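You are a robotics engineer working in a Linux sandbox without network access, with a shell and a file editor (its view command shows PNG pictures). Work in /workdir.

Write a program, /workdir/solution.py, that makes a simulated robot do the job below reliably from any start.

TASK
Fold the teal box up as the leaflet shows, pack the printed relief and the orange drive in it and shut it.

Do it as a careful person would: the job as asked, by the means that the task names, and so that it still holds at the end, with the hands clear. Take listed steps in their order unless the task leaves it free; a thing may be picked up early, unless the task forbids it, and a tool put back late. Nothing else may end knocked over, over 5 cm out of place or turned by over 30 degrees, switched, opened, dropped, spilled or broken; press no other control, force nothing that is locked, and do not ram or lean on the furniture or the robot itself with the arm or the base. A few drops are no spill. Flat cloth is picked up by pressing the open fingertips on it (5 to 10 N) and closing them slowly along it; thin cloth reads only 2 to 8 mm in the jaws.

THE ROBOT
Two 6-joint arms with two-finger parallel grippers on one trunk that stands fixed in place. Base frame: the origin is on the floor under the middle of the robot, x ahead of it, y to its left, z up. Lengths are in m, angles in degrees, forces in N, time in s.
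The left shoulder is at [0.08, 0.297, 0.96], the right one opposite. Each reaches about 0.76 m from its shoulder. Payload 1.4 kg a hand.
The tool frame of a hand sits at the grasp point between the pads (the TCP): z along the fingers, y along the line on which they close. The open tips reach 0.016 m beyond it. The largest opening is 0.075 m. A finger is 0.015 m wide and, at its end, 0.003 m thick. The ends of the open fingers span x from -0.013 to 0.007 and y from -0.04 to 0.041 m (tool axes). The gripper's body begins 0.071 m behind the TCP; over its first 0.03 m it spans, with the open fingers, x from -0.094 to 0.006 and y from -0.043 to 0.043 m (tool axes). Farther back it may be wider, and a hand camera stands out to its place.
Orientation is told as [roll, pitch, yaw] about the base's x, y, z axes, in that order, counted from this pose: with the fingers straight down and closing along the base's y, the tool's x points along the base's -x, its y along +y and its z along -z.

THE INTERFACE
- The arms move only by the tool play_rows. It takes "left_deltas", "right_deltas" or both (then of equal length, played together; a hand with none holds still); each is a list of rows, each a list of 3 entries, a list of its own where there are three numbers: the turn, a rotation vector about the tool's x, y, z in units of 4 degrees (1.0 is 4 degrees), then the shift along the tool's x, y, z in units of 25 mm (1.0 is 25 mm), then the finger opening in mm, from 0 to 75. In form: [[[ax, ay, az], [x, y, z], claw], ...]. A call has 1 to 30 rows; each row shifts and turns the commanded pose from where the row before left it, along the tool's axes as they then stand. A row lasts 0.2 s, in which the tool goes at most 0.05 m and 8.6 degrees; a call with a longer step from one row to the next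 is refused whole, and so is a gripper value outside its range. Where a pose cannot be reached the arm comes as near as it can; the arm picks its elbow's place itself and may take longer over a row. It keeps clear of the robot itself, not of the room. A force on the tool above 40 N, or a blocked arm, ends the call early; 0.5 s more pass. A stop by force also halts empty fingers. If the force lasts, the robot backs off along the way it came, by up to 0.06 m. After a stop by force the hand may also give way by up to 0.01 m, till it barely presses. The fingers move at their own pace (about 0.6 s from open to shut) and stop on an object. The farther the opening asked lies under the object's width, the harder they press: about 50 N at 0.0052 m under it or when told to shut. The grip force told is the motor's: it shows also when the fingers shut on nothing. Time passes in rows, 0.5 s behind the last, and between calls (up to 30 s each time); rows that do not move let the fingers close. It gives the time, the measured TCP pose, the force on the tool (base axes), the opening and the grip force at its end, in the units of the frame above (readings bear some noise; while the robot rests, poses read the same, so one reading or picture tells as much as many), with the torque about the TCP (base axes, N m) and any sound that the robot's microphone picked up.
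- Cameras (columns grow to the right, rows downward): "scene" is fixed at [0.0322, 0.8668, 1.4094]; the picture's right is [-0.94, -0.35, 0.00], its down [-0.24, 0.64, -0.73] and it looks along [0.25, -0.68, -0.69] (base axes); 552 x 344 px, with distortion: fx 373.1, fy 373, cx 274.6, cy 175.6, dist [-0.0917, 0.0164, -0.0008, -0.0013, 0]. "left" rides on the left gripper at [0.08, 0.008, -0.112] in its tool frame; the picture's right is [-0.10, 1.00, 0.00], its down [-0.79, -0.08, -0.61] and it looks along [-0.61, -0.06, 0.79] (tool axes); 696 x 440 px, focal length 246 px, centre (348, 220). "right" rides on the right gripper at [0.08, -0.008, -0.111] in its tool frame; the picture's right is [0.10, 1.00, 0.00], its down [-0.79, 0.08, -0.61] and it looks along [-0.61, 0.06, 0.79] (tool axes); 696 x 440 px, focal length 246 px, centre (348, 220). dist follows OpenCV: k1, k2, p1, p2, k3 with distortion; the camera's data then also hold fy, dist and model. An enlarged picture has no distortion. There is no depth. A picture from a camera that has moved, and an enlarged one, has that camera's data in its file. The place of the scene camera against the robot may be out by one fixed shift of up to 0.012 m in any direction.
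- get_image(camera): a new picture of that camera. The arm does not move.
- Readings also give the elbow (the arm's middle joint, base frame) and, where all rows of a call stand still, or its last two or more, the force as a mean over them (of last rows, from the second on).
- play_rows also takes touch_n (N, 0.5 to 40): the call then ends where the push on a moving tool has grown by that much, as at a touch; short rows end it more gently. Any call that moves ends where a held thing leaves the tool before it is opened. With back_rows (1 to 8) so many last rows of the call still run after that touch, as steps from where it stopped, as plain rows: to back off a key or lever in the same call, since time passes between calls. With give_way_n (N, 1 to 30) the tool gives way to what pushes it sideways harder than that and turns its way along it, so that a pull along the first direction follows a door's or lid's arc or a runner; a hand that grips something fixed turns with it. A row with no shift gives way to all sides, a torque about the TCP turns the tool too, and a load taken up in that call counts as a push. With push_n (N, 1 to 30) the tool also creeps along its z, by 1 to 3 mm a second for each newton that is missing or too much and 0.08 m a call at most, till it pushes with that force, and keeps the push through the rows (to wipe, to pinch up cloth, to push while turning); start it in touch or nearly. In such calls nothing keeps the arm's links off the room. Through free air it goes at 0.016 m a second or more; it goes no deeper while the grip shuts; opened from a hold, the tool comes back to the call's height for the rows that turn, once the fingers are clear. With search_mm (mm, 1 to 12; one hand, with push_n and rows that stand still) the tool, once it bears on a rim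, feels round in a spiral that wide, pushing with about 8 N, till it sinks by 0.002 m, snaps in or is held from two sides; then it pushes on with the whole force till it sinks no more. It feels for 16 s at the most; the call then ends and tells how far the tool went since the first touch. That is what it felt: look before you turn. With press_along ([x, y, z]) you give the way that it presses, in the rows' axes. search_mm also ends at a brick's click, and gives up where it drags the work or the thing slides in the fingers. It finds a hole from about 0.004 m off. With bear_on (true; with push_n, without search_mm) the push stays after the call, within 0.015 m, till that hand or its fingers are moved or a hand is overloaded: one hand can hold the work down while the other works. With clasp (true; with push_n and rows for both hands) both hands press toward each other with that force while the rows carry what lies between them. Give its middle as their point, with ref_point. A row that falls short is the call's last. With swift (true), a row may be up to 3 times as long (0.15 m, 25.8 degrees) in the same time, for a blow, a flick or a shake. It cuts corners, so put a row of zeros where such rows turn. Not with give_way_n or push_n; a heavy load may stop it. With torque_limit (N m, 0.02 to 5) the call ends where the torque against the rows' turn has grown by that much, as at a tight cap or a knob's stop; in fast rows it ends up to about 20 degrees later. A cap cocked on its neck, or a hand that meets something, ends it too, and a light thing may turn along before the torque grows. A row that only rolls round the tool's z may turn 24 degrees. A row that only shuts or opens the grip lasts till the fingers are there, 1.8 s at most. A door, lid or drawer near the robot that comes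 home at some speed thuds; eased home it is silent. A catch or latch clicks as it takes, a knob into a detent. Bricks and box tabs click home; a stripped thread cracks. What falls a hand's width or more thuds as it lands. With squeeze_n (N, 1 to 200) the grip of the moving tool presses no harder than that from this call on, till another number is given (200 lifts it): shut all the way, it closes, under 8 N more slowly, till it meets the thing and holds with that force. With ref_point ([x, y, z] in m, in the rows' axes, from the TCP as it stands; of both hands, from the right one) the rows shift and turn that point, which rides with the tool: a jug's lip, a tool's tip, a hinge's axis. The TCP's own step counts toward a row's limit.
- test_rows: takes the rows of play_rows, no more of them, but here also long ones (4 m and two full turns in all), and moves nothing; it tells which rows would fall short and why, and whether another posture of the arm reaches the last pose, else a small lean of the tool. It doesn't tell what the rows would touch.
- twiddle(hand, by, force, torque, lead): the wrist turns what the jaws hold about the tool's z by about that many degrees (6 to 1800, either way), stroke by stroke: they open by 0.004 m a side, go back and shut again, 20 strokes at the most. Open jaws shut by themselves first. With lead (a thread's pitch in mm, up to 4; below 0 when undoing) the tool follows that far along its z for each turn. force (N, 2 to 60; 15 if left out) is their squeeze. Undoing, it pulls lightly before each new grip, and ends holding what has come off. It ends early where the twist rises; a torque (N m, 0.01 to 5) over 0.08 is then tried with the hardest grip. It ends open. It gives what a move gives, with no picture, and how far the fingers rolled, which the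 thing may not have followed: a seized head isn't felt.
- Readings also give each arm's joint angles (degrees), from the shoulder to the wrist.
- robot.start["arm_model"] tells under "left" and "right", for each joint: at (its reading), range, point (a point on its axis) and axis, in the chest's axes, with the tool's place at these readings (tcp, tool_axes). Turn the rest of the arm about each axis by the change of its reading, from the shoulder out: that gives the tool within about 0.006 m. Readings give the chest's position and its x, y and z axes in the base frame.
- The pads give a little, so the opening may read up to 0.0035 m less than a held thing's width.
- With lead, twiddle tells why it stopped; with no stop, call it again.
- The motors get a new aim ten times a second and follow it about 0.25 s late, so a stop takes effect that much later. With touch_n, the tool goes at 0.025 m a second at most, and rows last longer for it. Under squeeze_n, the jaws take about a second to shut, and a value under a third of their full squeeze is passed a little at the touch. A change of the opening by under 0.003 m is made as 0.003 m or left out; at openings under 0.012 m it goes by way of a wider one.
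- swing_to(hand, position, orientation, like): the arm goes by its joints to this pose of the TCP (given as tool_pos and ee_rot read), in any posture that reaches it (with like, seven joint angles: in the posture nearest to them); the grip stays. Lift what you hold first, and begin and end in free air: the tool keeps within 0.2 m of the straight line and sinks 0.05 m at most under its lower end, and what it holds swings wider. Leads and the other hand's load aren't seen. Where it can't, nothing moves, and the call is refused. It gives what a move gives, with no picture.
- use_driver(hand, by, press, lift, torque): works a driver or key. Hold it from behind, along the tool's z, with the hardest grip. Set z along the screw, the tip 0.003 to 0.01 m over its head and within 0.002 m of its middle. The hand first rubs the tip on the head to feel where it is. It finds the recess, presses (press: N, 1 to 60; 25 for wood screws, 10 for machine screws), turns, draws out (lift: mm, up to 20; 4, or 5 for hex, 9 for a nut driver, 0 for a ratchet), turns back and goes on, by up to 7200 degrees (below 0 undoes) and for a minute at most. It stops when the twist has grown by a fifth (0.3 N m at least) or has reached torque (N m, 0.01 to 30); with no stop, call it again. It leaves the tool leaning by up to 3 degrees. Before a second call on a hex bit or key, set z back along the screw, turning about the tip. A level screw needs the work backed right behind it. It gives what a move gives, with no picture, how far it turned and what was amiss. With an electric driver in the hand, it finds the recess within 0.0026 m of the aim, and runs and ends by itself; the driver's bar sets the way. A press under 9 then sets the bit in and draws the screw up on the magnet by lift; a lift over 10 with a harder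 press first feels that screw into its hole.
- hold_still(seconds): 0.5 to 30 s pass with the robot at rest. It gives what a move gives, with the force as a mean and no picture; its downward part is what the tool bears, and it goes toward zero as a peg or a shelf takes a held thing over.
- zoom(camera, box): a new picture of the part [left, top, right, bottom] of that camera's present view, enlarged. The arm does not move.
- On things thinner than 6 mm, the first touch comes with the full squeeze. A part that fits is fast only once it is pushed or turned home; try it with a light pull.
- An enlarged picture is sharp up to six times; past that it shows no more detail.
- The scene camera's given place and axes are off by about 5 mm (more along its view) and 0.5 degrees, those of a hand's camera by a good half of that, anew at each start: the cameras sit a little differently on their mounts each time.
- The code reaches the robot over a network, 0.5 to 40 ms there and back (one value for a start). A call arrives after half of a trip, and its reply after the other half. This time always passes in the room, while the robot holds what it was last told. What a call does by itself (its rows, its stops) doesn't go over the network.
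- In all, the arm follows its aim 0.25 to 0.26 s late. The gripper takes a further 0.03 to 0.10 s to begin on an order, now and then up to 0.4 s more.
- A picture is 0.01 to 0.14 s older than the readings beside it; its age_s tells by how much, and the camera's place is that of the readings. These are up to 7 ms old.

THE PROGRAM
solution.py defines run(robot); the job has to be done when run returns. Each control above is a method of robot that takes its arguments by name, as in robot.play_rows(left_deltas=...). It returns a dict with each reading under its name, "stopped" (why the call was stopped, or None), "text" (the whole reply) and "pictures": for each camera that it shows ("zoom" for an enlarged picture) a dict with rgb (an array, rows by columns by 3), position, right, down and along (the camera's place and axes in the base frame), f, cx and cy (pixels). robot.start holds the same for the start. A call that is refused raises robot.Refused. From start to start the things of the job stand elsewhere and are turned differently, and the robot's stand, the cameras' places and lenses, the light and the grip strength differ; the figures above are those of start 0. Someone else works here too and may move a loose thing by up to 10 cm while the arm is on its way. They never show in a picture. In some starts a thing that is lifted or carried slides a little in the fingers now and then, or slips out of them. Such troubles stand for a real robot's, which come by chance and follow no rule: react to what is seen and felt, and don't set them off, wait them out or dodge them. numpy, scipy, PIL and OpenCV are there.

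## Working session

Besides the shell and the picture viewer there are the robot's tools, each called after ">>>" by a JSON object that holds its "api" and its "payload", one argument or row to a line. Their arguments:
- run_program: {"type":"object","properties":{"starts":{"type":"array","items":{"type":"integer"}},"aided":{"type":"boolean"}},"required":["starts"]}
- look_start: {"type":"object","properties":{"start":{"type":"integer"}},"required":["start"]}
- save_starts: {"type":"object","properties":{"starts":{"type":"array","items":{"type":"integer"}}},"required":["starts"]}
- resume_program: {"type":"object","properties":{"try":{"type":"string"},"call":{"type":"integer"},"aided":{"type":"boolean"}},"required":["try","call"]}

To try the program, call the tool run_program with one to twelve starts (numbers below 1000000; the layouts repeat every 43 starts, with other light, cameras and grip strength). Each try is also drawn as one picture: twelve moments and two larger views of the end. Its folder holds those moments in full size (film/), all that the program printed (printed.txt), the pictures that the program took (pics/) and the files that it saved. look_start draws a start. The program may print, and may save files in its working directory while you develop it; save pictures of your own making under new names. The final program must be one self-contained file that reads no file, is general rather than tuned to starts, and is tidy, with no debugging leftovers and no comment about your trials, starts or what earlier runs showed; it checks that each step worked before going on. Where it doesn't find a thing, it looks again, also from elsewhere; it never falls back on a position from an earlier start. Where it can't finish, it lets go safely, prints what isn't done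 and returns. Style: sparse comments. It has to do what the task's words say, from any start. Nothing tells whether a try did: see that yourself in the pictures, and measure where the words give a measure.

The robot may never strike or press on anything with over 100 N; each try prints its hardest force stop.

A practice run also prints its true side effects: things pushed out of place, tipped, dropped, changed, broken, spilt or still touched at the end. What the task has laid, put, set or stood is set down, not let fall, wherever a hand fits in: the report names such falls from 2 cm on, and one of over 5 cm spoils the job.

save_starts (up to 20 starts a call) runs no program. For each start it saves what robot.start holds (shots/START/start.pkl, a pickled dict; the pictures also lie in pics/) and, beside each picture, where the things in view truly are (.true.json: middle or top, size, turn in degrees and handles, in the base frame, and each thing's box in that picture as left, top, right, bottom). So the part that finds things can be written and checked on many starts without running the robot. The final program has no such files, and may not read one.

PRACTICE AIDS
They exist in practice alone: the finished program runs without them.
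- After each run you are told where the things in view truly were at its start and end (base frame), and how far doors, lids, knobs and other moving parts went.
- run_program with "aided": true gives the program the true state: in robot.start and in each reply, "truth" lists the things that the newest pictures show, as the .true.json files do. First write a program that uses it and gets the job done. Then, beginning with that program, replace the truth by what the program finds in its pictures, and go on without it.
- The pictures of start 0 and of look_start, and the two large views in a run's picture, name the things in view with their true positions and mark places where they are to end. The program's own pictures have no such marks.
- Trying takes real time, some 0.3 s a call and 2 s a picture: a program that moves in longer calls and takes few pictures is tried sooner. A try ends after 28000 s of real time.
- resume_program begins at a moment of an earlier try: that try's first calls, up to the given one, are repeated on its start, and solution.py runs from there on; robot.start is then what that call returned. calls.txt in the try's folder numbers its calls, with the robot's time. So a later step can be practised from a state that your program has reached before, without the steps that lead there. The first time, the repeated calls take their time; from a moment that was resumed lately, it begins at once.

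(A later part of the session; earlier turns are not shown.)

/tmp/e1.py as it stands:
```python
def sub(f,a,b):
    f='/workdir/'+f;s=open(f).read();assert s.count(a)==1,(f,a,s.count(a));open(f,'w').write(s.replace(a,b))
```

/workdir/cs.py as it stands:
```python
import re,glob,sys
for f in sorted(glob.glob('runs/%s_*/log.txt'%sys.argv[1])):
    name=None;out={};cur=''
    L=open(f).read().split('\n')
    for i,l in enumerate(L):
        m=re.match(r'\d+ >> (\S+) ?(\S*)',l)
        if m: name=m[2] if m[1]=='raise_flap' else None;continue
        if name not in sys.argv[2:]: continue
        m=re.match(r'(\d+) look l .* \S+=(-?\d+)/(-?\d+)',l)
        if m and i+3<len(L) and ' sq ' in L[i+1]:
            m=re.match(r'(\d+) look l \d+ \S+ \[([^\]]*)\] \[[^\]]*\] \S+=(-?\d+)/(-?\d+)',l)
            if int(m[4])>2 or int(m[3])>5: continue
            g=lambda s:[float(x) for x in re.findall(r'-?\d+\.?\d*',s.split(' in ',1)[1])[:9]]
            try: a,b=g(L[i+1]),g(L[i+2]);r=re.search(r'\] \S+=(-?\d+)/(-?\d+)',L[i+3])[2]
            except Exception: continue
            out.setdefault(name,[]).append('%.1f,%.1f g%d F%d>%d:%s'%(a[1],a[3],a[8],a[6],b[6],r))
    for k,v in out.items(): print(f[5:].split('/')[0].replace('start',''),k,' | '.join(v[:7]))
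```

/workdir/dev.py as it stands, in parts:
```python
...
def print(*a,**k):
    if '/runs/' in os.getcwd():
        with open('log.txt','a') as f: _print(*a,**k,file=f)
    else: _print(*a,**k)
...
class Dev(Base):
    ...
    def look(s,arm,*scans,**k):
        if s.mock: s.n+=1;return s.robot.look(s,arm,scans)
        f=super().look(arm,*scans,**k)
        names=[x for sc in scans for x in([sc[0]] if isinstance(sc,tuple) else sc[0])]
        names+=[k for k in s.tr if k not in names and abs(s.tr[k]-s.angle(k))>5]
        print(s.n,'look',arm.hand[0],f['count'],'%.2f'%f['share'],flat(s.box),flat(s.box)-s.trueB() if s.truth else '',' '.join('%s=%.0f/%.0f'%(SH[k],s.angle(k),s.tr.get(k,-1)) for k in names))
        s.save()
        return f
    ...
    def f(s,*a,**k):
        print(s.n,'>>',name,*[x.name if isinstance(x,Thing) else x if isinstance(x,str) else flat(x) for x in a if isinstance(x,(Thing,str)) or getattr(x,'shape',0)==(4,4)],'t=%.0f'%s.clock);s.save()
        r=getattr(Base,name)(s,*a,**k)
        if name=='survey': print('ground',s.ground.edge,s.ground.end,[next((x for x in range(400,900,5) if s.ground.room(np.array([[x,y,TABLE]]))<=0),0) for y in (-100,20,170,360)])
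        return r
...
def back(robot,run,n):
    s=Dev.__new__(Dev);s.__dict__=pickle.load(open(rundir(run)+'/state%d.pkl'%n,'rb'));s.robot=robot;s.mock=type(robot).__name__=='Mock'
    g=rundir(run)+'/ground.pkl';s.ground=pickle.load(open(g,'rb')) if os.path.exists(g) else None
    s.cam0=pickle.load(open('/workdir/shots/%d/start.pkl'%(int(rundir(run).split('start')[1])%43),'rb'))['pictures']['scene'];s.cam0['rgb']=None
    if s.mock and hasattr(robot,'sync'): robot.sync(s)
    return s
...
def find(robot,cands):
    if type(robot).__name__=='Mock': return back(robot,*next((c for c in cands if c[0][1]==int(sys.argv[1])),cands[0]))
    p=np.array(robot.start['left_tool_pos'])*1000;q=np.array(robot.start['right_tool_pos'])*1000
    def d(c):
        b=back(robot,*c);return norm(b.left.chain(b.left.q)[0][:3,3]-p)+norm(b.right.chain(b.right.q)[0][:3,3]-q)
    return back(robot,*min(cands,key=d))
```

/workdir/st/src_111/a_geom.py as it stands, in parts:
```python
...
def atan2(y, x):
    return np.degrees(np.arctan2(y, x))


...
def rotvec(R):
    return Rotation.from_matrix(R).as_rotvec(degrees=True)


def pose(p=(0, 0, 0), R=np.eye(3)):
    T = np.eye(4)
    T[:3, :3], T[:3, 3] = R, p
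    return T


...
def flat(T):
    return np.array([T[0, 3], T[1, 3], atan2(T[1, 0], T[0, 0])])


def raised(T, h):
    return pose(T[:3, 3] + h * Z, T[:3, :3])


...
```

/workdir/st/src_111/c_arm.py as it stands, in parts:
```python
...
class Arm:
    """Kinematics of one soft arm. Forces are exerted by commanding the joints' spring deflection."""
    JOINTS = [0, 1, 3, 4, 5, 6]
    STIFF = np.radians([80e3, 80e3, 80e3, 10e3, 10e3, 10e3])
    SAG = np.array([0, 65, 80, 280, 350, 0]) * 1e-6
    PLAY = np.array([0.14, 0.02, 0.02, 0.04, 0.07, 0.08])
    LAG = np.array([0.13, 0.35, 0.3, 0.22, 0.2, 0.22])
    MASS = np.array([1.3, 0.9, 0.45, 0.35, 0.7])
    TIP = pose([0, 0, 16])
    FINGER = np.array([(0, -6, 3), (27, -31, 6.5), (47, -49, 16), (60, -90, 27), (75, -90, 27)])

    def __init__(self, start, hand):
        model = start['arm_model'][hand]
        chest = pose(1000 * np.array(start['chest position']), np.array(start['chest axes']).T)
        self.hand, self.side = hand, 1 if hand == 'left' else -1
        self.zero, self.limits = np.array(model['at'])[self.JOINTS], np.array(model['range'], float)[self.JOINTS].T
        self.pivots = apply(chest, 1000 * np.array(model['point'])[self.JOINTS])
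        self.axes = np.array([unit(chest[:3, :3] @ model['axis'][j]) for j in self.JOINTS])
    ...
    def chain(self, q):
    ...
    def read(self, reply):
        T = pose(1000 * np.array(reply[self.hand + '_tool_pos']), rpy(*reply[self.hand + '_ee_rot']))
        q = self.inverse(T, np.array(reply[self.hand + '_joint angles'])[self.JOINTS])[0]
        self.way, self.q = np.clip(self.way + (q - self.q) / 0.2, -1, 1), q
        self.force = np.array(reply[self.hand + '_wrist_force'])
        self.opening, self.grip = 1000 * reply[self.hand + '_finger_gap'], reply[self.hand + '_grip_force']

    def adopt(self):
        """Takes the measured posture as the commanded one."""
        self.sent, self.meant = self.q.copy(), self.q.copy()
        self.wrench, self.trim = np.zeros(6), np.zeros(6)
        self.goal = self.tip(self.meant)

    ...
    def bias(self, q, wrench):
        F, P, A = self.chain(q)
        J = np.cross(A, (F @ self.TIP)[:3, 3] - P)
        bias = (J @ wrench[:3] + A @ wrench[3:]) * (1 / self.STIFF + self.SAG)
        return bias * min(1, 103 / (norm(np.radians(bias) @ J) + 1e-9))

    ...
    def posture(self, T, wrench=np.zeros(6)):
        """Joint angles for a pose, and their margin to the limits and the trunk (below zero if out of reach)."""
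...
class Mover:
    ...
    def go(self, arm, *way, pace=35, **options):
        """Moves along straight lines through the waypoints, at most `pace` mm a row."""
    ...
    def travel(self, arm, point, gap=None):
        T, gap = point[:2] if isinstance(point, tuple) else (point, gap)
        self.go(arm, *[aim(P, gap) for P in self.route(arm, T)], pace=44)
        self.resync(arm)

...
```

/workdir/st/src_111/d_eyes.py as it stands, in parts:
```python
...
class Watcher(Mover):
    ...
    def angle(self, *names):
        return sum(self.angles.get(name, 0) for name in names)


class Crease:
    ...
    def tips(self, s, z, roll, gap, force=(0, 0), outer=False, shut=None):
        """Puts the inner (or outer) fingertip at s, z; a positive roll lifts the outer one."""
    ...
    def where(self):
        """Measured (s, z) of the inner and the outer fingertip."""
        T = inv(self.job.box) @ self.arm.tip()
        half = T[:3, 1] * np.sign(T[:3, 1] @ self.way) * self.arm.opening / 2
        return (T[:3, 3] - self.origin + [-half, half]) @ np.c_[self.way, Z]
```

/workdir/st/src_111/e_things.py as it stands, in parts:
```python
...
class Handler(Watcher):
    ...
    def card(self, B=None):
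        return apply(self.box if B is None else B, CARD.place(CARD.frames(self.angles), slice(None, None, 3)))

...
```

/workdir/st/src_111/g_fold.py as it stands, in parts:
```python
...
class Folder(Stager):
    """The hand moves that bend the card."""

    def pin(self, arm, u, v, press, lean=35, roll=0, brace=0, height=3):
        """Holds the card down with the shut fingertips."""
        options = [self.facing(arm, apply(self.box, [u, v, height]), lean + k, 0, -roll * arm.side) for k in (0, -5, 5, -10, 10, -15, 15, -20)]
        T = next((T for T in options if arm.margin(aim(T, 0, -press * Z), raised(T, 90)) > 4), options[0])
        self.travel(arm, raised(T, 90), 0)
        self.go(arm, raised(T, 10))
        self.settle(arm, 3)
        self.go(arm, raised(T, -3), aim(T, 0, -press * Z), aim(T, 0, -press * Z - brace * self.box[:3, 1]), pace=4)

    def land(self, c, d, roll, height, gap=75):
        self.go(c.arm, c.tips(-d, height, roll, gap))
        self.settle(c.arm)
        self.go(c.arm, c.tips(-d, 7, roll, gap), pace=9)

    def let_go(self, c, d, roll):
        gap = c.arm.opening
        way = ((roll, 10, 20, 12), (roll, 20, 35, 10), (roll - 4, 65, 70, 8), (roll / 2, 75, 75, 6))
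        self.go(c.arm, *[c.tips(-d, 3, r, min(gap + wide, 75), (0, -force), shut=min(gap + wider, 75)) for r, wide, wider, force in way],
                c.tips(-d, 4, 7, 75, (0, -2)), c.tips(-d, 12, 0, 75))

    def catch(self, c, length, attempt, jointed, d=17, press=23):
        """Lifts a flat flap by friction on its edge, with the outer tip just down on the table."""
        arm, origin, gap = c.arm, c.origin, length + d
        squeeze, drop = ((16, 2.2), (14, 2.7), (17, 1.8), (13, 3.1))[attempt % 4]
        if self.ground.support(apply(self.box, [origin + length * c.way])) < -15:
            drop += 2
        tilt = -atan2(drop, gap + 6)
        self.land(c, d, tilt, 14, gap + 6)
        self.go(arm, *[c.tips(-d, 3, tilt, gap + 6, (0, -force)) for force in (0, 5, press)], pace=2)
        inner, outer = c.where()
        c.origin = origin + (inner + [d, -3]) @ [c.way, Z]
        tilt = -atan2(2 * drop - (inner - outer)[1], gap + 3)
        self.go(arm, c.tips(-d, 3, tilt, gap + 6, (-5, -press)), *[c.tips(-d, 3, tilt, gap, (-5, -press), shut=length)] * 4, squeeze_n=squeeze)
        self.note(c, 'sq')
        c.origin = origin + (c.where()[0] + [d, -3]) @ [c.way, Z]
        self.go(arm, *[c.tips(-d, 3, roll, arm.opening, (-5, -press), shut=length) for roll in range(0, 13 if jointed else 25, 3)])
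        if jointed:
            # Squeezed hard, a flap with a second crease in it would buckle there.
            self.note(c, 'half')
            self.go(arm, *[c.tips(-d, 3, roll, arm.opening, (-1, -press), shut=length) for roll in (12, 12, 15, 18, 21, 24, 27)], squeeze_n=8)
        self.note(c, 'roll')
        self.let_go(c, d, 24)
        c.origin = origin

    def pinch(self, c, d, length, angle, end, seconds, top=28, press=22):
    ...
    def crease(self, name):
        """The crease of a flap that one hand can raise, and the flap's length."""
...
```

```bash
cd /workdir && python3 cs.py '111' wing+ side+ wing- | cut -c1-200; echo; sed -n 1,40p runs/111_start16/log.txt | cut -c1-130; grep " look " runs/111_start16/log.txt | cut -c1-100 | sed -n '36,75p'
```

```text
111_12 side+ 2.2,0.4 g16 F24>17:0 | 2.5,0.3 g8 F23>17:2 | 2.5,0.9 g15 F23>15:12
111_12 wing+ 2.3,0.3 g16 F23>16:0 | 2.8,0.5 g16 F22>16:0 | 2.3,0.4 g15 F24>15:0 | 3.2,0.9 g15 F23>14:0 | 4.5,3.7 g5 F23>20:1 | 2.6,0.4 g16 F23>15:0 | 2.3,0.5 g16 F23>15:1
111_12 wing- 1.9,-0.3 g17 F25>20:14
111_16 side+ 2.4,0.0 g15 F22>14:5
111_16 wing+ 2.2,0.0 g9 F22>12:0 | 2.3,-0.2 g11 F21>11:0 | 2.4,0.4 g15 F22>15:0 | 1.6,-0.9 g12 F19>13:0 | 1.4,0.9 g6 F21>22:0 | 1.9,-0.5 g8 F21>15:0 | 2.0,-0.2 g16 F21>13:0
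111_16 wing- 3.5,0.7 g12 F21>19:14
111_19 side+ 2.8,0.6 g12 F22>10:9
111_19 wing+ 2.6,0.5 g14 F21>11:10
111_19 wing- 2.8,0.7 g15 F22>20:9
111_21 side+ 2.0,0.0 g13 F20>12:3
111_21 wing+ 2.2,0.1 g15 F19>12:0 | 2.6,0.3 g16 F20>11:0 | 2.7,0.6 g12 F19>10:0 | 2.3,-0.0 g14 F19>10:0 | 2.3,0.3 g16 F20>11:0 | 2.1,-0.2 g12 F21>10:0 | 2.0,0.0 g15 F20>12:1
111_21 wing- 3.4,0.4 g16 F22>20:0 | 3.4,0.4 g14 F18>20:0 | 3.3,0.3 g5 F22>21:1 | 3.8,0.8 g14 F19>16:12
111_22 side+ 2.5,0.8 g11 F23>16:3
111_22 wing+ 2.1,0.3 g13 F22>14:0 | 1.4,-0.3 g17 F23>17:0 | 2.7,1.1 g14 F23>14:0 | 1.4,-0.6 g8 F22>15:0 | 2.4,0.4 g16 F22>14:0 | 1.7,-0.4 g16 F23>15:0 | 2.4,0.7 g15 F23>13:0
111_25 side+ 2.7,1.0 g18 F21>15:8
111_25 wing+ 2.6,1.0 g17 F22>13:10
111_25 wing- 1.6,-1.0 g17 F23>24:12
111_26 side+ 3.7,2.0 g13 F21>11:4
111_26 wing+ 0.6,0.3 g6 F21>12:0 | 2.1,-0.5 g15 F22>10:12
111_26 wing- 3.2,-2.5 g15 F17>19:13
111_27 side+ 3.5,2.0 g14 F23>15:0 | 2.5,0.9 g11 F22>14:4
111_27 wing+ 3.0,1.2 g16 F23>12:0 | 2.3,0.2 g15 F23>13:0 | 2.5,1.4 g16 F23>13:0 | 2.8,0.6 g12 F22>14:0 | 4.4,3.9 g11 F20>18:1 | 2.3,0.1 g16 F23>11:8
111_27 wing- 2.3,-0.3 g15 F22>22:8
111_28 side+ 2.4,0.3 g15 F23>13:7
111_28 wing+ 3.3,1.1 g14 F21>13:0 | 1.9,-0.3 g14 F21>13:0 | 1.8,0.1 g15 F20>14:0 | 2.9,0.9 g15 F20>13:2 | 4.2,3.8 g13 F22>14:24
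111_28 wing- 2.4,0.0 g15 F24>24:15
111_29 side+ 2.1,-0.3 g14 F20>13:7
111_29 wing+ 2.3,0.3 g16 F20>12:7
111_29 wing- 3.1,0.1 g15 F21>18:16
111_30 side+ 2.7,1.2 g17 F22>15:11
111_30 wing+ 2.7,0.6 g16 F23>12:10
111_30 wing- 3.2,0.6 g16 F27>24:15
111_31 side+ 2.2,0.5 g13 F22>14:6
111_31 wing+ 2.1,0.3 g14 F22>14:0 | 2.2,-0.1 g15 F23>13:1 | 2.6,0.9 g13 F22>10:14
111_31 wing- 2.6,0.0 g13 F24>21:6

0 sight (np.int64(314), np.float64(0.94))
4 sight (np.int64(312), np.float64(0.98))
7 sight (np.int64(234), np.float64(0.91))
11 sight (np.int64(273), np.float64(0.92))
14 sight (np.int64(332), np.float64(0.91))
17 sight (np.int64(275), np.float64(0.8))
17 >> survey t=25
23 spy relief 0.65 1.00 [522. -92.  -4.] [277.  83.  83.]
23 spy drive None
23 spy drive 0.83 1.00 [ 397. -301.  121.] [-19.  -2.   0.]
ground 130.0 -700.0 [465, 475, 480, 550]
24 >> fold_sides t=34
24 >> drag [330. 140.   0.] t=34
38 look l 243 0.94 [318.1 146.2  -2.5] [-17.9   1.2  -0.5] 
39 >> raise_flap side+ t=55
43 look l 190 0.98 [319.5 144.2  -2.5] [-16.5  -0.8  -0.5] s+=1/0
47 sq in [-19.8   2.4] out [38.8  0. ] F [ 5.6 -1.5 22.7] gap 58.6 15 
48 roll in [-18.7   1.8] out [22.2 18.4] F [ 2.9 -1.6 14.7] gap 44.1 0 s+=5
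52 look l 186 0.98 [317.1 144.5  -2.7] [-15.9  -0.5  -0.7] s+=5/5
58 sq in [-14.1   2. ] out [39.8 -0.3] F [ 3.8 -0.3 21.5] gap 53.9 9 s+=7
59 roll in [-17.    2.4] out [23.1 19.1] F [ 3.6 -0.2 11. ] gap 43.5 0 s+=12
63 look l 179 0.99 [310.4 145.5  -3.2] [-15.6  -0.5  -0.2] s+=12/12
66 sq in [-24.2   0.3] out [40.8 -0.7] F [ 2.1 -0.4 19.4] gap 65.0 9 
67 roll in [-30.4   4. ] out [19.6 29.9] F [ 0.5 -0.4 21.7] gap 56.3 0 s+=56
72 look l 206 0.95 [310.4 146.1  -3.3] [-16.6   0.1  -0.3] s+=24/28
75 sq in [-29.3   1.9] out [37.1  0.8] F [ 1.3  0.2 20.6] gap 66.4 4 s+=28
76 roll in [-32.2   4.1] out [12.9 27.5] F [ 0.7 -1.4 20. ] gap 50.8 0 s+=77
81 look l 211 0.94 [310.6 146.5  -3.3] [-16.4   0.5  -0.3] s+=38/41
86 sq in [-34.2   2.1] out [28.6  0.4] F [ 1.2  0.1 19.9] gap 62.9 2 s+=46
87 roll in [-39.7   4.5] out [-2.7 23.4] F [-0.6 -0.3 22.7] gap 41.5 0 s+=101
88 over in [-34.7   4.6] out [-15.3  15. ] F [ 1.1 -1.2 20.7] gap 22.0 3 s+=119
93 look l 191 0.93 [306.8 145.8  -3.2] [-17.2  -0.2  -0.2] s+=68/69
97 overfold in [-51.3   3.8] out [-18.3  20.8] F [-0.5 -0.4 20.8] gap 37.1 1 s+=130
98 crush in [-60.7   3.2] out [-30.6   7.5] F [ 5.8  0.1 12.6] gap 30.4 6 s+=114
99 held in [-61.2   3.2] out [-31.1   7.4] F [ 3.8 -1.5 13.1] gap 30.4 5 s+=104
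106 look l 152 0.89 [277.5 151.   -4.4] [-16.5  -1.   -0.4] s+=76/75
Trouble: the box has slid away
106 >> recover t=168
115 look l 229 0.93 [275.7 153.5  -3.9] [-18.3   1.5   0.1] 
115 >> fold_sides t=184
398 look l 158 0.82 [380.6 155.1  -2.5] [-18.4   0.1  -0.5] top=85/82
410 look l 237 0.84 [380.8 155.6  -2.4] [-18.2  -0.4  -0.4] fro=19/17 top=84/82
422 look l 343 0.82 [381.3 156.2  -2.5] [-17.7   0.2  -0.5] fro=25/34 top=75/82
434 look l 236 0.83 [381.6 155.9  -2.5] [-17.4   0.9  -0.5] fro=38/45 top=62/72
444 look l 205 0.80 [381.6 155.7  -2.6] [-17.4   0.7  -0.6] fro=42/49 top=58/68
455 look l 218 0.82 [381.4 154.4  -2.5] [-17.6  -0.6  -0.5] fro=57/56 top=65/66
471 look l 255 0.92 [354.5 145.5  -2.4] [-17.5   0.5  -0.4] 
477 look r 150 0.83 [354.2 138.3  -2.8] [-16.8  -1.7  -0.8] 
511 look r 185 0.88 [353.1 138.4  -2.9] [-15.9   0.4   0.1] fro=88/89 top=85/80 inn=45/99
520 look l 115 0.88 [347.7 139.8  -3. ] [-21.3   1.8   0. ] w+=2/0
531 look l 113 0.93 [349.5 140.3  -3. ] [-20.5   2.3  -0. ] w+=2/0
540 look l 110 0.92 [349.2 139.9  -3.2] [-20.8   1.9  -0.2] w+=3/0
550 look l 113 0.91 [350.  140.4  -3.3] [-20.    1.4  -0.3] w+=2/0
561 look l 113 0.91 [350.8 140.4  -3.3] [-20.2   1.4  -0.3] w+=3/0
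572 look l 110 0.88 [349.6 140.4  -3.4] [-21.4   1.4  -0.4] w+=2/0
583 look l 111 0.91 [351.4 140.7  -3.3] [-19.6   1.7  -0.3] w+=3/0
594 look l 113 0.91 [351.3 140.6  -3.5] [-20.7   1.6  -0.5] w+=2/0
604 look l 109 0.89 [351.6 140.7  -3.6] [-20.4   1.7  -0.6] w+=2/0
615 look l 111 0.92 [352.9 140.7  -3.7] [-20.1   1.7  -0.7] w+=2/0
626 look l 113 0.93 [353.5 141.3  -3.9] [-20.5   2.3   0.1] w+=2/0
636 look l 111 0.91 [353.4 140.9  -4.1] [-20.6   1.9  -0.1] w+=2/0
645 look l 111 0.90 [354.3 141.3  -4.3] [-19.7   2.3  -0.3] w+=2/0
656 look l 111 0.88 [353.9 141.1  -4.5] [-21.1   2.1  -0.5] w+=3/0
667 look l 111 0.90 [354.4 142.1  -4.3] [-20.6   2.1  -0.3] w+=3/0
678 look l 109 0.90 [354.7 141.5  -4.6] [-20.3   1.5  -0.6] w+=2/0
687 look l 110 0.91 [355.8 141.4  -4.7] [-20.2   1.4  -0.7] w+=2/0
698 look l 109 0.87 [355.6 141.3  -4.9] [-20.4   1.3  -0.9] w+=2/0
708 look l 112 0.92 [356.7 141.7  -5. ] [-20.3   1.7  -0. ] w+=2/0
719 look l 112 0.88 [357.1 142.2  -5.3] [-19.9   1.2  -0.3] w+=3/0
730 look l 112 0.90 [356.7 142.6  -5.2] [-20.3   1.6  -0.2] w+=2/1
741 look l 121 0.90 [357.5 142.4  -5.2] [-19.5   1.4  -0.2] w+=7/6
752 look l 109 0.87 [357.5 142.6  -5.2] [-19.5   1.6  -0.2] w+=19/18
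764 look l 105 0.88 [349.6 139.8  -1. ] [-20.4   1.8   0. ] w+=33/34
776 look l 103 0.87 [348.8 140.2  -1.1] [-21.2   2.2  -0.1] w+=81/80
787 look l 94 0.92 [348.8 139.5  -1. ] [-21.2   1.5  -0. ] w+=92/92
792 look l 135 0.86 [346.8 138.3  -1.2] [-23.2   0.3  -0.2] w-=8/1
803 look l 137 0.87 [343.9 139.2  -1. ] [-24.1   0.2  -1. ] w-=8/1
814 look l 136 0.87 [342.3 139.9  -0.6] [-23.7   0.9  -0.6] w-=8/1
825 look l 138 0.88 [339.9 140.6  -0.5] [-24.1   0.6  -0.5] w-=8/1
836 look l 124 0.86 [338.4 141.1  -0.1] [-23.6   0.1  -0.1] w-=8/1
```

```bash
cd /workdir && cat > t_.py <<'E'
from dev import *
class R: pass
for run,n in (((111,22),616),((111,25),520),((111,16),520)):
  b=back(R(),run,n);a=b.left;print(run,flat(b.box))
  for name in ('wing+','wing-','side+','flap'):
   for fl in (1,-1):
    c,L=b.crease(name);c.flip*=fl;out=[]
    for roll in (-2,6,12,18,24):
        T,g,w=c.tips(-17,3,roll,50,(-5,-23))
        q,m=a.posture(T,w)
        F,P,A=a.chain(q);J=np.cross(A,(F@a.TIP)[:3,3]-P);bias=(J@w[:3]+A@w[3:])*(1/a.STIFF+a.SAG)
        off=np.radians(bias)@J
        out.append('%d:%.0f(%.0f,%.0f) m%.0f'%(roll,norm(off),off[0],off[2],m))
    print(name,fl,' '.join(out),q)
E
python3 t_.py
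```

```text
(111, 22) [431.8 136.1   2.1]
wing+ 1 -2:97(-59,-77) m31 6:119(-87,-81) m42 12:138(-106,-88) m42 18:157(-123,-98) m43 24:176(-136,-110) m43 [-15.3  37.8 111.7  10.7  85.9  76.9]
wing+ -1 -2:104(-64,-79) m28 6:127(-92,-84) m28 12:146(-111,-92) m29 18:167(-129,-103) m29 24:187(-144,-117) m29 [ -2.1  36.2 114.8   8.6  91.1 -90.9]
wing- 1 -2:31(4,-26) m43 6:48(28,-33) m43 12:65(44,-42) m41 18:83(58,-54) m40 24:100(69,-69) m38 [-15.9  44.6  98.9  64.   96.8  76.3]
wing- -1 -2:34(1,-27) m25 6:46(25,-33) m25 12:61(42,-41) m24 18:78(56,-52) m24 24:95(67,-66) m23 [ -2.1  42.9 102.1  63.1  91.2 -91.1]
side+ 1 -2:103(-55,-86) m24 6:121(-80,-90) m35 12:137(-97,-97) m44 18:153(-111,-105) m53 24:169(-122,-116) m54 [ 24.6  44.2  98.9  18.7 101.5 -66.2]
side+ -1 -2:113(-68,-86) m17 6:136(-96,-92) m17 12:157(-117,-101) m17 18:179(-135,-112) m17 24:200(-150,-127) m17 [ 13.1  38.9 109.4  12.   97.1 103. ]
flap 1 -2:61(-6,-56) m47 6:68(-8,-58) m49 12:74(-9,-61) m51 18:81(-9,-66) m52 24:88(-9,-71) m54 [ -8.7  45.7  94.7  40.4 115.1  -8.2]
flap -1 -2:82(-55,-58) m-106 6:98(-69,-58) m-115 12:114(-81,-62) m-121 18:134(-93,-71) m-126 24:155(-104,-84) m-129 [-30.8  25.3 134.1   4.4  99.4 117. ]
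(111, 25) [390.6 156.5   0.3]
wing+ 1 -2:90(-57,-69) m38 6:110(-83,-73) m47 12:128(-100,-79) m50 18:145(-115,-88) m51 24:162(-127,-99) m51 [-19.8  34.5 118.3   7.4  82.   68.9]
wing+ -1 -2:101(-69,-71) m21 6:126(-96,-77) m21 12:146(-116,-86) m22 18:167(-133,-98) m22 24:187(-148,-112) m22 [ -5.7  31.6 123.9   3.6  87.4 -98.1]
wing- 1 -2:30(6,-23) m39 6:47(29,-30) m47 12:64(45,-38) m51 18:82(59,-50) m48 24:99(71,-64) m46 [-20.7  40.7 106.6  58.7  98.   68.1]
wing- -1 -2:30(-2,-21) m16 6:39(23,-26) m16 12:55(40,-34) m16 18:72(55,-44) m16 24:90(68,-58) m16 [ -6.   38.  112.1  57.2  91.9 -98.5]
side+ 1 -2:95(-60,-74) m35 6:115(-84,-78) m44 12:132(-101,-85) m49 18:149(-114,-94) m49 24:164(-125,-105) m50 [ 24.4  37.2 112.8  10.8  99.1 -70.2]
side+ -1 -2:103(-66,-74) m23 6:127(-94,-80) m23 12:147(-113,-88) m22 18:168(-131,-99) m22 24:188(-146,-113) m22 [ 11.2  33.  121.1   5.3  94.1  97.5]
flap 1 -2:58(-9,-51) m50 6:65(-13,-53) m53 12:72(-15,-56) m55 18:79(-16,-60) m57 24:85(-16,-65) m60 [-12.3  40.6 105.   32.2 113.2 -16.2]
flap -1 -2:84(-59,-54) m-79 6:101(-72,-56) m-88 12:118(-82,-61) m-93 18:136(-93,-70) m-98 24:155(-103,-82) m-102 [-33.9  22.8 139.    1.4  98.9 117. ]
(111, 16) [347.7 139.8  -3. ]
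wing+ 1 -2:105(-78,-69) m46 6:128(-102,-78) m50 12:146(-116,-87) m51 18:162(-128,-99) m51 24:176(-136,-111) m45 [-18.5  29.4 126.7  -2.3  81.3  68.1]
wing+ -1 -2:119(-91,-74) m22 6:145(-116,-85) m22 12:165(-133,-97) m22 18:185(-147,-111) m22 24:203(-157,-127) m22 [ -3.1  26.4 132.7  -6.5  87.2 -97.6]
wing- 1 -2:25(-12,-20) m31 6:28(11,-22) m39 12:43(29,-27) m46 18:61(46,-35) m50 24:80(61,-47) m48 [-19.6  35.3 115.8  48.   98.9  67.2]
wing- -1 -2:40(-23,-22) m16 6:31(3,-22) m16 12:40(22,-26) m17 18:55(40,-33) m17 24:73(55,-43) m17 [ -3.4  32.5 121.5  46.7  92.3 -97.9]
side+ 1 -2:108(-78,-74) m43 6:131(-99,-83) m51 12:147(-112,-92) m52 18:163(-122,-103) m53 24:176(-129,-114) m51 [ 30.   32.3 121.1   1.3 100.  -67. ]
side+ -1 -2:122(-86,-78) m21 6:148(-111,-89) m21 12:168(-128,-100) m21 18:188(-142,-115) m20 24:206(-152,-130) m20 [ 15.8  27.9 129.7  -4.7  94.7  99.7]
flap 1 -2:67(-31,-48) m56 6:76(-36,-51) m60 12:82(-37,-55) m60 18:87(-37,-59) m58 24:91(-35,-64) m57 [-10.1  34.8 115.   21.  113.2 -16.4]
flap -1 -2:103(-74,-59) m-71 6:124(-87,-66) m-80 12:141(-97,-74) m-85 18:159(-106,-86) m-90 24:176(-113,-101) m-94 [-34.5  18.  146.6  -8.3  97.8 117. ]
```

```bash
cd /workdir && grep -il "blocked" runs/*/printed.txt runs/*/log.txt 2>/dev/null | head -20; grep -ih "blocked" runs/*/printed.txt runs/*/log.txt | cut -c1-260 | head -12; cat > t_.py <<'E'
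from dev import *
class R: pass
for n in (623,624,634,635,643,644,654,655):
    b=back(R(),(111,22),n);a=b.left
    d=(a.chain(a.sent)[0]-a.chain(a.q)[0])[:3,3];print(n,d,norm(d),a.sent-a.q,a.force)
E
python3 t_.py
```

```text
runs/017_start13/printed.txt
runs/028_start13/printed.txt
runs/033_start13/printed.txt
runs/036_start13/printed.txt
runs/040_start13/printed.txt
runs/104_start7/printed.txt
STOP stopped in row 6 (left hand): the arm was blocked (arm near the robot's body); the commanded pose is now the measured one
STOP stopped in row 10 (left hand): the arm was blocked (hand on something outside); the commanded pose is now the measured one
STOP stopped in row 2 (left hand): the arm was blocked (hand on something outside); the commanded pose is now the measured one
STOP stopped in row 3 (left hand): the arm was blocked (hand on something outside); the commanded pose is now the measured one
STOP stopped in row 5 (left hand): the arm was blocked (hand on something outside); the commanded pose is now the measured one
STOP stopped in row 8 (left hand): the arm was blocked (hand on something outside); the commanded pose is now the measured one
STOP stopped in row 8 (left hand): the arm was blocked (hand on something outside); the commanded pose is now the measured one
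STOP stopped in row 4 (left hand): the arm was blocked (hand on something outside); the commanded pose is now the measured one
378 STOP stopped in row 12 (left hand): the arm was blocked (hand on something outside); the commanded pose is now the measured one
Trouble: a move was cut short: stopped in row 12 (left hand): the arm was blocked (hand on something outside); the commanded pose is now the measured one
623 [ -5.6  11.4 -63.8] 65.00605950290498 [ 0.   7.9  0.  -7.2  4.3  0.3] [ 5.1  0.8 22.9]
624 [-42.7   8.3 -63.1] 76.65041074681649 [  1.9  26.6 -36.6  44.8  11.    0.1] [ 1.8  0.6 14.6]
634 [ -4.8  12.2 -65.5] 66.78476121790082 [-0.   8.3 -0.6 -6.8  4.4  0.9] [ 4.4  0.4 23.8]
635 [-43.3   8.9 -62.1] 76.23320492538593 [  1.9  26.4 -36.6  44.8  11.2   0.5] [ 0.   0.8 17.1]
643 [ -5.7  11.3 -65.2] 66.37930463570842 [ 0.   8.   0.  -7.2  4.2  0.5] [ 3.6 -0.2 23.8]
644 [-43.5   8.1 -63.6] 77.44106388102475 [  2.   26.2 -35.6  43.4  11.    0.3] [ 1.6  0.4 14.3]
654 [ -3.3  12.5 -67.1] 68.34042690967105 [ 0.   8.6 -1.  -6.9  4.5  1.2] [ 4.3  0.  22.7]
655 [-40.6   9.5 -64. ] 76.38942326860655 [  2.2  27.5 -38.5  45.7  12.    0.9] [ 2.  -0.3 15. ]
```

```bash
cd /workdir && cat > t_.py <<'E'
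from dev import *
class R: pass
for run,ns in (((111,22),(623,624,634,635,643,644,654,655)),((104,7),(376,377,378))):
  for n in ns:
    a=back(R(),run,n).left;s=back(R(),run,n+1).left.sent
    d=(a.chain(s)[0]-a.chain(a.q)[0])[:3,3];print(n,d,'%.0f'%norm(d),s-a.q,a.force,'%.0f'%norm(rotvec(a.chain(s)[0][:3,:3]@a.chain(a.q)[0][:3,:3].T)))
E
python3 t_.py; grep -B6 -A3 "blocked" runs/104_start7/printed.txt | cut -c1-160 | head -20;  grep -B3 -A1 "blocked" runs/03[36]_start13/printed.txt runs/040_start13/printed.txt -h | cut -c1-200 | head -40
```

```text
623 [-55.8   6.4 -61.2] 83 [-0.3  7.3  3.4 -0.1  5.5 -1.1] [ 5.1  0.8 22.9] 12
624 [-69.7  -5.1 -43.6] 82 [-0.5  4.2  2.9  7.1  3.5 -2.3] [ 1.8  0.6 14.6] 15
634 [-56.4   7.3 -61.1] 83 [-0.4  7.1  3.8 -0.2  5.6 -0.6] [ 4.4  0.4 23.8] 12
635 [-68.4  -4.5 -44.6] 82 [-0.4  4.3  2.8  6.8  3.7 -1.8] [ 0.   0.8 17.1] 15
643 [-57.2   6.4 -62.3] 85 [-0.4  7.   4.2 -0.6  5.5 -1. ] [ 3.6 -0.2 23.8] 12
644 [-67.8  -4.7 -43.4] 81 [-0.4  4.1  3.2  6.4  3.6 -2. ] [ 1.6  0.4 14.3] 14
654 [-53.7   8.2 -62.5] 83 [-0.4  7.5  2.9  0.   5.8 -0.2] [ 4.3  0.  22.7] 12
655 [-67.7  -4.3 -45.7] 82 [-0.2  4.4  2.9  6.6  4.3 -1.6] [ 2.  -0.3 15. ] 15
376 [8.3 2.1 2.6] 9 [-0.2 -0.7 -0.2 -1.   0.6 -0.7] [ 1.3 -0.4 -0.6] 2
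377 [ 16.6 -14.   12. ] 25 [  2.6  18.9 -28.1  31.7   1.4   7.1] [-0.2  0.3  0.9] 23
378 [0. 0. 0.] 0 [0. 0. 0. 0. 0. 0.] [-0.1  0.6  0.2] 0
357 look l 175 0.81 [317.2 154.6 -12.2] [-16.8  -1.4  -0.2] s+=1/6
363 STOP stopped in row 4 (left hand): the force on the tool passed its limit at 40 N (the readings are from after the stop); the commanded pose is now the meas
Trouble: a move was cut short: stopped in row 4 (left hand): the force on the tool passed its limit at 40 N (the readings are from after the stop); the commande
363 >> recover t=520
369 >> fold_sides t=533
369 >> drag [435. 122.  -8.] t=533
378 STOP stopped in row 12 (left hand): the arm was blocked (hand on something outside); the commanded pose is now the measured one
Trouble: a move was cut short: stopped in row 12 (left hand): the arm was blocked (hand on something outside); the commanded pose is now the measured one
378 >> recover t=546
385 >> fold_sides t=555
386 >> raise_flap side+ t=556
10 in [-29.1   2.6] out [36.4 13.8] roll 10 F [ 1.8 -0.2 23. ] gap 66.5 12 rs=4 rlw=26 | box [0.375, 0.109, 0.742] -13.0
20 in [-30.3   2.3] out [27.3 23.5] roll 20 F [ 0.3  0.7 21.1] gap 61.4 10 rs=4 rlw=48 | box [0.375, 0.109, 0.742] -13.0
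30 in [-21.    2.2] out [22.8 27.9] roll 30 F [ 0.2  1.8 22.1] gap 50.9 4 bw=-1 rs=4 lid=1 rlw=60 | box [0.373, 0.109, 0.742] -12.0
STOP stopped in row 2 (left hand): the arm was blocked (hand on something outside); the commanded pose is now the measured one
35 in [4.1 7.5] out [28.4 26. ] roll 37 F [-0.6 -1.3  0.8] gap 30.6 0 rs=4 lf=1 rlw=30 | box [0.368, 0.107, 0.742] -10.0
--
10 in [-26.3   3.1] out [38.9 14. ] roll 10 F [ 2.3  0.9 24.3] gap 66.1 9 rs=21 rlw=30 | box [0.363, 0.109, 0.741] -8.0
20 in [-27.   3.] out [33.1 23.9] roll 19 F [ 1.6 -0.4 26.1] gap 63.6 12 rs=37 rlw=30 | box [0.363, 0.109, 0.741] -8.0
30 in [-16.7   3.3] out [29.3 29.5] roll 30 F [ 3.5  0.5 21.6] gap 53.0 6 rs=45 rlw=30 | box [0.357, 0.109, 0.741] -8.0
STOP stopped in row 3 (left hand): the arm was blocked (hand on something outside); the commanded pose is now the measured one
40 in [-0.2 12.4] out [12.8 23.8] roll 41 F [0.7 0.  2.4] gap 17.3 0 rs=22 rlw=30 | box [0.355, 0.109, 0.741] -8.0
--
roll 52 80 in [-25.9   3.6] out [18.6 28.8] roll 30 F [ 3.6 -0.6 15. ] gap 51.1 0 rs=5 | box [0.384, 0.108, 0.741] -14.0
rest in [-26.1   3.1] out [48.8  4.9] roll 1 F [-1.4  0.4 10.2] gap 74.9 0 rs=5 | box [0.383, 0.108, 0.741] -14.0
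sq3 in [-24.2   4.2] out [43.4  5.6] roll 1 F [ 1.3 -0.6 19.3] gap 67.6 10 rs=5 | box [0.384, 0.108, 0.741] -14.0
STOP stopped in row 5 (left hand): the arm was blocked (hand on something outside); the commanded pose is now the measured one
roll 33 118 in [-18.9   7.1] out [15.1 29.4] roll 33 F [ 0.8 -0.1 -1.1] gap 40.7 0 rs=5 | box [0.383, 0.108, 0.741] -14.0
STOP stopped in row 8 (left hand): the arm was blocked (hand on something outside); the commanded pose is now the measured one
slide in [-19.3   6.8] out [ 3.2 20.2] roll 31 F [ 0.4  0.1 -0.1] gap 26.2 0 rs=5 | box [0.382, 0.108, 0.741] -14.0
STOP stopped in row 8 (left hand): the arm was blocked (hand on something outside); the commanded pose is now the measured one
over in [-15.6   9. ] out [-6.3 14.8] roll 32 F [0.5 0.2 0. ] gap 11.0 0 rs=5 | box [0.381, 0.108, 0.741] -14.0
--
sq in [-32.9   4.2] out [36.6  4. ] roll -0 F [ 0.4  0.  20.9] gap 69.5 9 rs=36 
roll 63 58 in [-30.1   4.2] out [31.4 15.5] roll 10 F [ 0.3  0.5 20.3] gap 62.5 7 rs=55 
roll 54 79 in [-29.3   4. ] out [22.8 21.7] roll 19 F [ 1.7  0.2 17.1] gap 55.1 4 rs=69 
STOP stopped in row 4 (left hand): the arm was blocked (hand on something outside); the commanded pose is now the measured one
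roll 33 108 in [6.8 8.7] out [35.1 25.5] roll 31 F [-0.8  0.5  1.9] gap 32.9 1 rs=42 
```

```bash
cd /workdir
cat /tmp/e1.py; cat chk.sh; python3 - <<'E'
exec(open('/tmp/e1.py').read())
sub('src/c_arm.py',"return bias * min(1, 103 / (norm","return bias * min(1, self.stretch / (norm")
sub('src/c_arm.py',"""        self.wrench, self.trim = np.zeros(6), np.zeros(6)
""","""        self.wrench, self.trim, self.stretch = np.zeros(6), np.zeros(6), self.STRETCH
""")
sub('src/c_arm.py',"""    TIP = pose([0, 0, 16])
""","""    STRETCH = 103
    TIP = pose([0, 0, 16])
""")
sub('src/g_fold.py',"""        self.land(c, d, tilt, 14, gap + 6)
""","""        self.land(c, d, tilt, 14, gap + 6)
        arm.stretch = self.WIDE
""")
sub('src/g_fold.py',"""        self.let_go(c, d, 24)
        c.origin = origin
""","""        self.let_go(c, d, 24)
        c.origin, arm.stretch = origin, arm.STRETCH
""")
sub('src/g_fold.py',"""    \"\"\"The hand moves that bend the card.\"\"\"
""","""    \"\"\"The hand moves that bend the card.\"\"\"
    WIDE = 132
""")
sub('dev.py',"    if s.mock and hasattr(robot,'sync')","    for a in s.arms: a.__dict__.setdefault('stretch',103)\n    if s.mock and hasattr(robot,'sync')")
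E
cat > solution.py <<'E'
import sys; sys.path.insert(0,'/workdir')
from dev import *
def run(robot):
    b=find(robot,[((111,22),616)])
    c,L=b.crease('wing+')
    for k in range(4):
        b.catch(c,L,k,False)
        b.go(c.arm,raised(c.arm.goal,50),c.tips(-35,75,0,75));b.look(c.arm,('wing+',0,110))
        if b.angle('wing+')>5: break
E
sh chk.sh 22 | tail -3
```

```text
def sub(f,a,b):
    f='/workdir/'+f;s=open(f).read();assert s.count(a)==1,(f,a,s.count(a));open(f,'w').write(s.replace(a,b))
python3 mock2.py ${1:-13} $2 2>&1| grep -E "Error|Refused|^time|Trouble|Stopped|line [0-9]+, in|not done" | tail -8
time 12 pics 1 cpu 0 {}
```

>>> {"api": "resume_program", "payload": {
  "try": "runs/111_start22",
  "call": 616,
  "aided": true
}}

```text
start 22: the program ran to its end; ended at 1010 s after 43 calls; force stops 2, the hardest at 40 N; side effects: none; picture: runs/112_start22/film.png
truly, at the start (base frame, m): teal box middle [0.404, 0.191, 0.741], turned 1.0 degrees; printed relief middle [0.465, -0.17, 0.752], turned 74.0 degrees; teal box inside top [0.404, 0.193, 0.743], turned 1.0 degrees; orange drive middle [0.562, -0.044, 0.749], turned 153.0 degrees; teal box left side middle [0.301, 0.19, 0.741], turned to 0.0 degrees (shut 90.0, open 0.0); teal box left back ear middle [0.3, 0.297, 0.741], turned to 0.0 degrees (shut 90.0, open 0.0); teal box back wall middle [0.403, 0.299, 0.741], turned to -0.0 degrees (shut 90.0, open 0.0); teal box left front ear middle [0.303, 0.079, 0.741], turned to -0.0 degrees (shut 90.0, open 0.0); teal box front wall middle [0.406, 0.083, 0.741], turned to -0.0 degrees (shut 90.0, open 0.0); teal box wall top middle [0.406, 0.058, 0.741], turned to 0.0 degrees (shut 90.0, open 0.0); teal box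 right side middle [0.508, 0.192, 0.741], turned to 0.0 degrees (shut 90.0, open 0.0); teal box inner wall middle [0.406, 0.033, 0.741], turned to 0.0 degrees (shut 90.0, open 0.0); teal box left lid wing middle [0.308, 0.404, 0.741], turned to 0.0 degrees (shut 90.0, open 0.0); teal box right back ear middle [0.506, 0.3, 0.741], turned to 0.0 degrees (shut 90.0, open 0.0); teal box lid middle [0.402, 0.402, 0.741], turned to 0.0 degrees (shut 90.0, open 0.0); teal box right front ear middle [0.509, 0.082, 0.741], turned to -0.0 degrees (shut 90.0, open 0.0)
truly, at the end (base frame, m): teal box middle [0.426, 0.141, 0.742], turned 2.0 degrees; printed relief middle [0.465, -0.17, 0.752], turned 74.0 degrees; teal box inside top [0.426, 0.143, 0.743], turned 2.0 degrees; orange drive middle [0.367, -0.2, 0.749], turned -93.0 degrees; teal box right lid wing middle [0.513, 0.358, 0.742], turned to 2.8 degrees (shut 90.0, open 0.0); teal box lid middle [0.419, 0.352, 0.741], turned to 0.1 degrees (shut 90.0, open 0.0); teal box lid flap middle [0.416, 0.451, 0.742], turned to 0.2 degrees (shut 90.0, open 0.0); teal box right back ear middle [0.481, 0.227, 0.763], turned to 87.0 degrees (shut 90.0, open 0.0); teal box back wall middle [0.423, 0.249, 0.742], turned to -0.1 degrees (shut 90.0, open 0.0); teal box left lid wing middle [0.326, 0.352, 0.742], turned to 0.5 degrees (shut 90.0, open 0.0); teal box left back ear middle [0.366, 0.224, 0.763], turned to 86.9 degrees (shut 90.0, open 0.0); teal box right side middle [0.508, 0.143, 0.763], turned to 88.8 degrees (shut 90.0, open 0.0); teal box left side middle [0.344, 0.138, 0.763], turned to 88.8 degrees (shut 90.0, open 0.0); teal box wall top middle [0.429, 0.057, 0.785], turned to 84.8 degrees (shut 90.0, open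 0.0); teal box inner wall middle [0.428, 0.061, 0.764], turned to 94.2 degrees (shut 90.0, open 0.0); leaflet middle [0.809, 0.115, 0.873], turned -84.0 degrees
truly, parts that move: teal box left side turns from 90 (shut) to 0 (open) degrees: 0 at the start, 0 to 136.3 on the way, 88.8 at the end; teal box left back ear turns from 90 (shut) to 0 (open) degrees: 0 at the start, -4 to 151.6 on the way, 86.9 at the end; teal box back wall turns from 90 (shut) to 0 (open) degrees: -0 at the start, -0.4 to 0.4 on the way, -0.1 at the end; teal box left front ear turns from 90 (shut) to 0 (open) degrees: -0 at the start, -4 to 144.2 on the way, 89.5 at the end; teal box front wall turns from 90 (shut) to 0 (open) degrees: -0 at the start, -0.2 to 92.5 on the way, 89.3 at the end; teal box wall top turns from 90 (shut) to 0 (open) degrees: 0 at the start, -0.1 to 135.6 on the way, 84.8 at the end; teal box right side turns from 90 (shut) to 0 (open) degrees: 0 at the start, 0 to 138.9 on the way, 88.8 at the end; teal box inner wall turns from 90 (shut) to 0 (open) degrees: 0 at the start, -1.2 to 110.9 on the way, 94.2 at the end
```

```bash
cd /workdir && cat runs/112_start22/log.txt
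```

```text
622 sq in [-16.6   2.4] out [34.   0.3] F [ 3.5 -0.2 22.6] gap 50.7 15 
623 roll in [-15.8   3.8] out [14.6 16.6] F [ 2.2  0.9 17.7] gap 33.0 0 
627 look l 107 0.88 [433.5 136.8   1.8] [11.5 -3.2 -0.2] w+=2/0
633 sq in [-12.9   2.6] out [34.4  0.3] F [ 2.6 -0.3 22.2] gap 47.4 11 
634 roll in [-16.9   3.6] out [14.3 16.8] F [ 2.2 -1.3 18. ] gap 33.9 0 
638 look l 109 0.89 [434.7 138.3   1.8] [11.7 -1.7 -0.2] w+=2/0
644 sq in [-15.5   2.5] out [34.9  0.6] F [ 3.7 -0.5 24. ] gap 50.4 13 
645 roll in [-16.1   4.2] out [15.1 17.5] F [ 2.5  0.  16.5] gap 33.9 0 
649 look l 109 0.91 [436.3 138.6   1.5] [11.3 -2.4 -0.5] w+=3/1
654 sq in [-9.9  3. ] out [34.7  1. ] F [ 1.8 -1.  22.6] gap 44.7 8 
655 roll in [-16.6   3.8] out [14.2 17. ] F [ 2.3 -1.1 17.8] gap 33.6 0 w+=3
659 look l 130 0.88 [438.1 138.1   1.2] [12.1 -2.9 -0.8] w+=12/3
```

```bash
cd /workdir && cat > st/cx.py <<'E'
import sys; sys.path.insert(0,'/workdir')
from dev import *
def catch(b,name,squeeze=16,drop=2.2,d=17,press=23,F=5,flip=1,lean=0,stretch=132,dv=0,rolls=range(0,25,3)):
    c,length=b.crease(name);c.flip*=flip;c.lean=lean;c.origin[1]+=dv
    arm,origin,gap=c.arm,c.origin,length+d
    b.travel(arm,c.tips(-35,75,0,75));b.look(arm,(name,0,110))
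    if b.tr[name]>4: return True
    tilt=-atan2(drop,gap+6)
    b.land(c,d,tilt,14,gap+6);arm.stretch=stretch
    b.go(arm,*[c.tips(-d,3,tilt,gap+6,(0,-f)) for f in (0,5,press)],pace=2)
    inner,outer=c.where();c.origin=origin+(inner+[d,-3])@[c.way,Z]
    tilt=-atan2(2*drop-(inner-outer)[1],gap+3)
    b.go(arm,c.tips(-d,3,tilt,gap+6,(-F,-press)),*[c.tips(-d,3,tilt,gap,(-F,-press),shut=length)]*4,squeeze_n=squeeze)
    w=c.where();out=['sq %.0f dz%.1f g%.0f/%.0f F%.0f,%.0f'%(w[0,0],w[0,1]-w[1,1],arm.opening,arm.grip,arm.force[0],arm.force[2])]
    c.origin=origin+(c.where()[0]+[d,-3])@[c.way,Z]
    for roll in rolls:
        b.go(arm,c.tips(-d,3,roll,arm.opening,(-F,-press),shut=length));w=c.where()
        out.append('%d:%.0f g%.0f/%.0f F%.0f,%.0f'%(atan2(*(w[1]-w[0])[::-1]),b.tr[name],arm.opening,arm.grip,arm.force[0],arm.force[2]))
        if roll>6 and b.tr[name]<3 or arm.grip<2: break
    b.let_go(c,d,roll);arm.stretch=103
    print('>',dict(S=squeeze,drop=drop,d=d,N=press,F=F,flip=flip,lean=lean),' | '.join(out))
    b.go(arm,raised(arm.goal,50))
E
cat > solution.py <<'E'
import sys; sys.path.insert(0,'/workdir');sys.path.insert(0,'/workdir/st')
from cx import *
def run(robot):
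    b=find(robot,[((111,22),616)])
    for k in (dict(),dict(squeeze=12),dict(flip=-1),dict(drop=3.5),dict(drop=1),dict(d=30),dict(F=8),dict(d=9),dict(press=27,stretch=140)):
        if catch(b,'wing+',**k): break
E
sh chk.sh 22 | tail -3
```

```text
time 105 pics 9 cpu 1 {}
```

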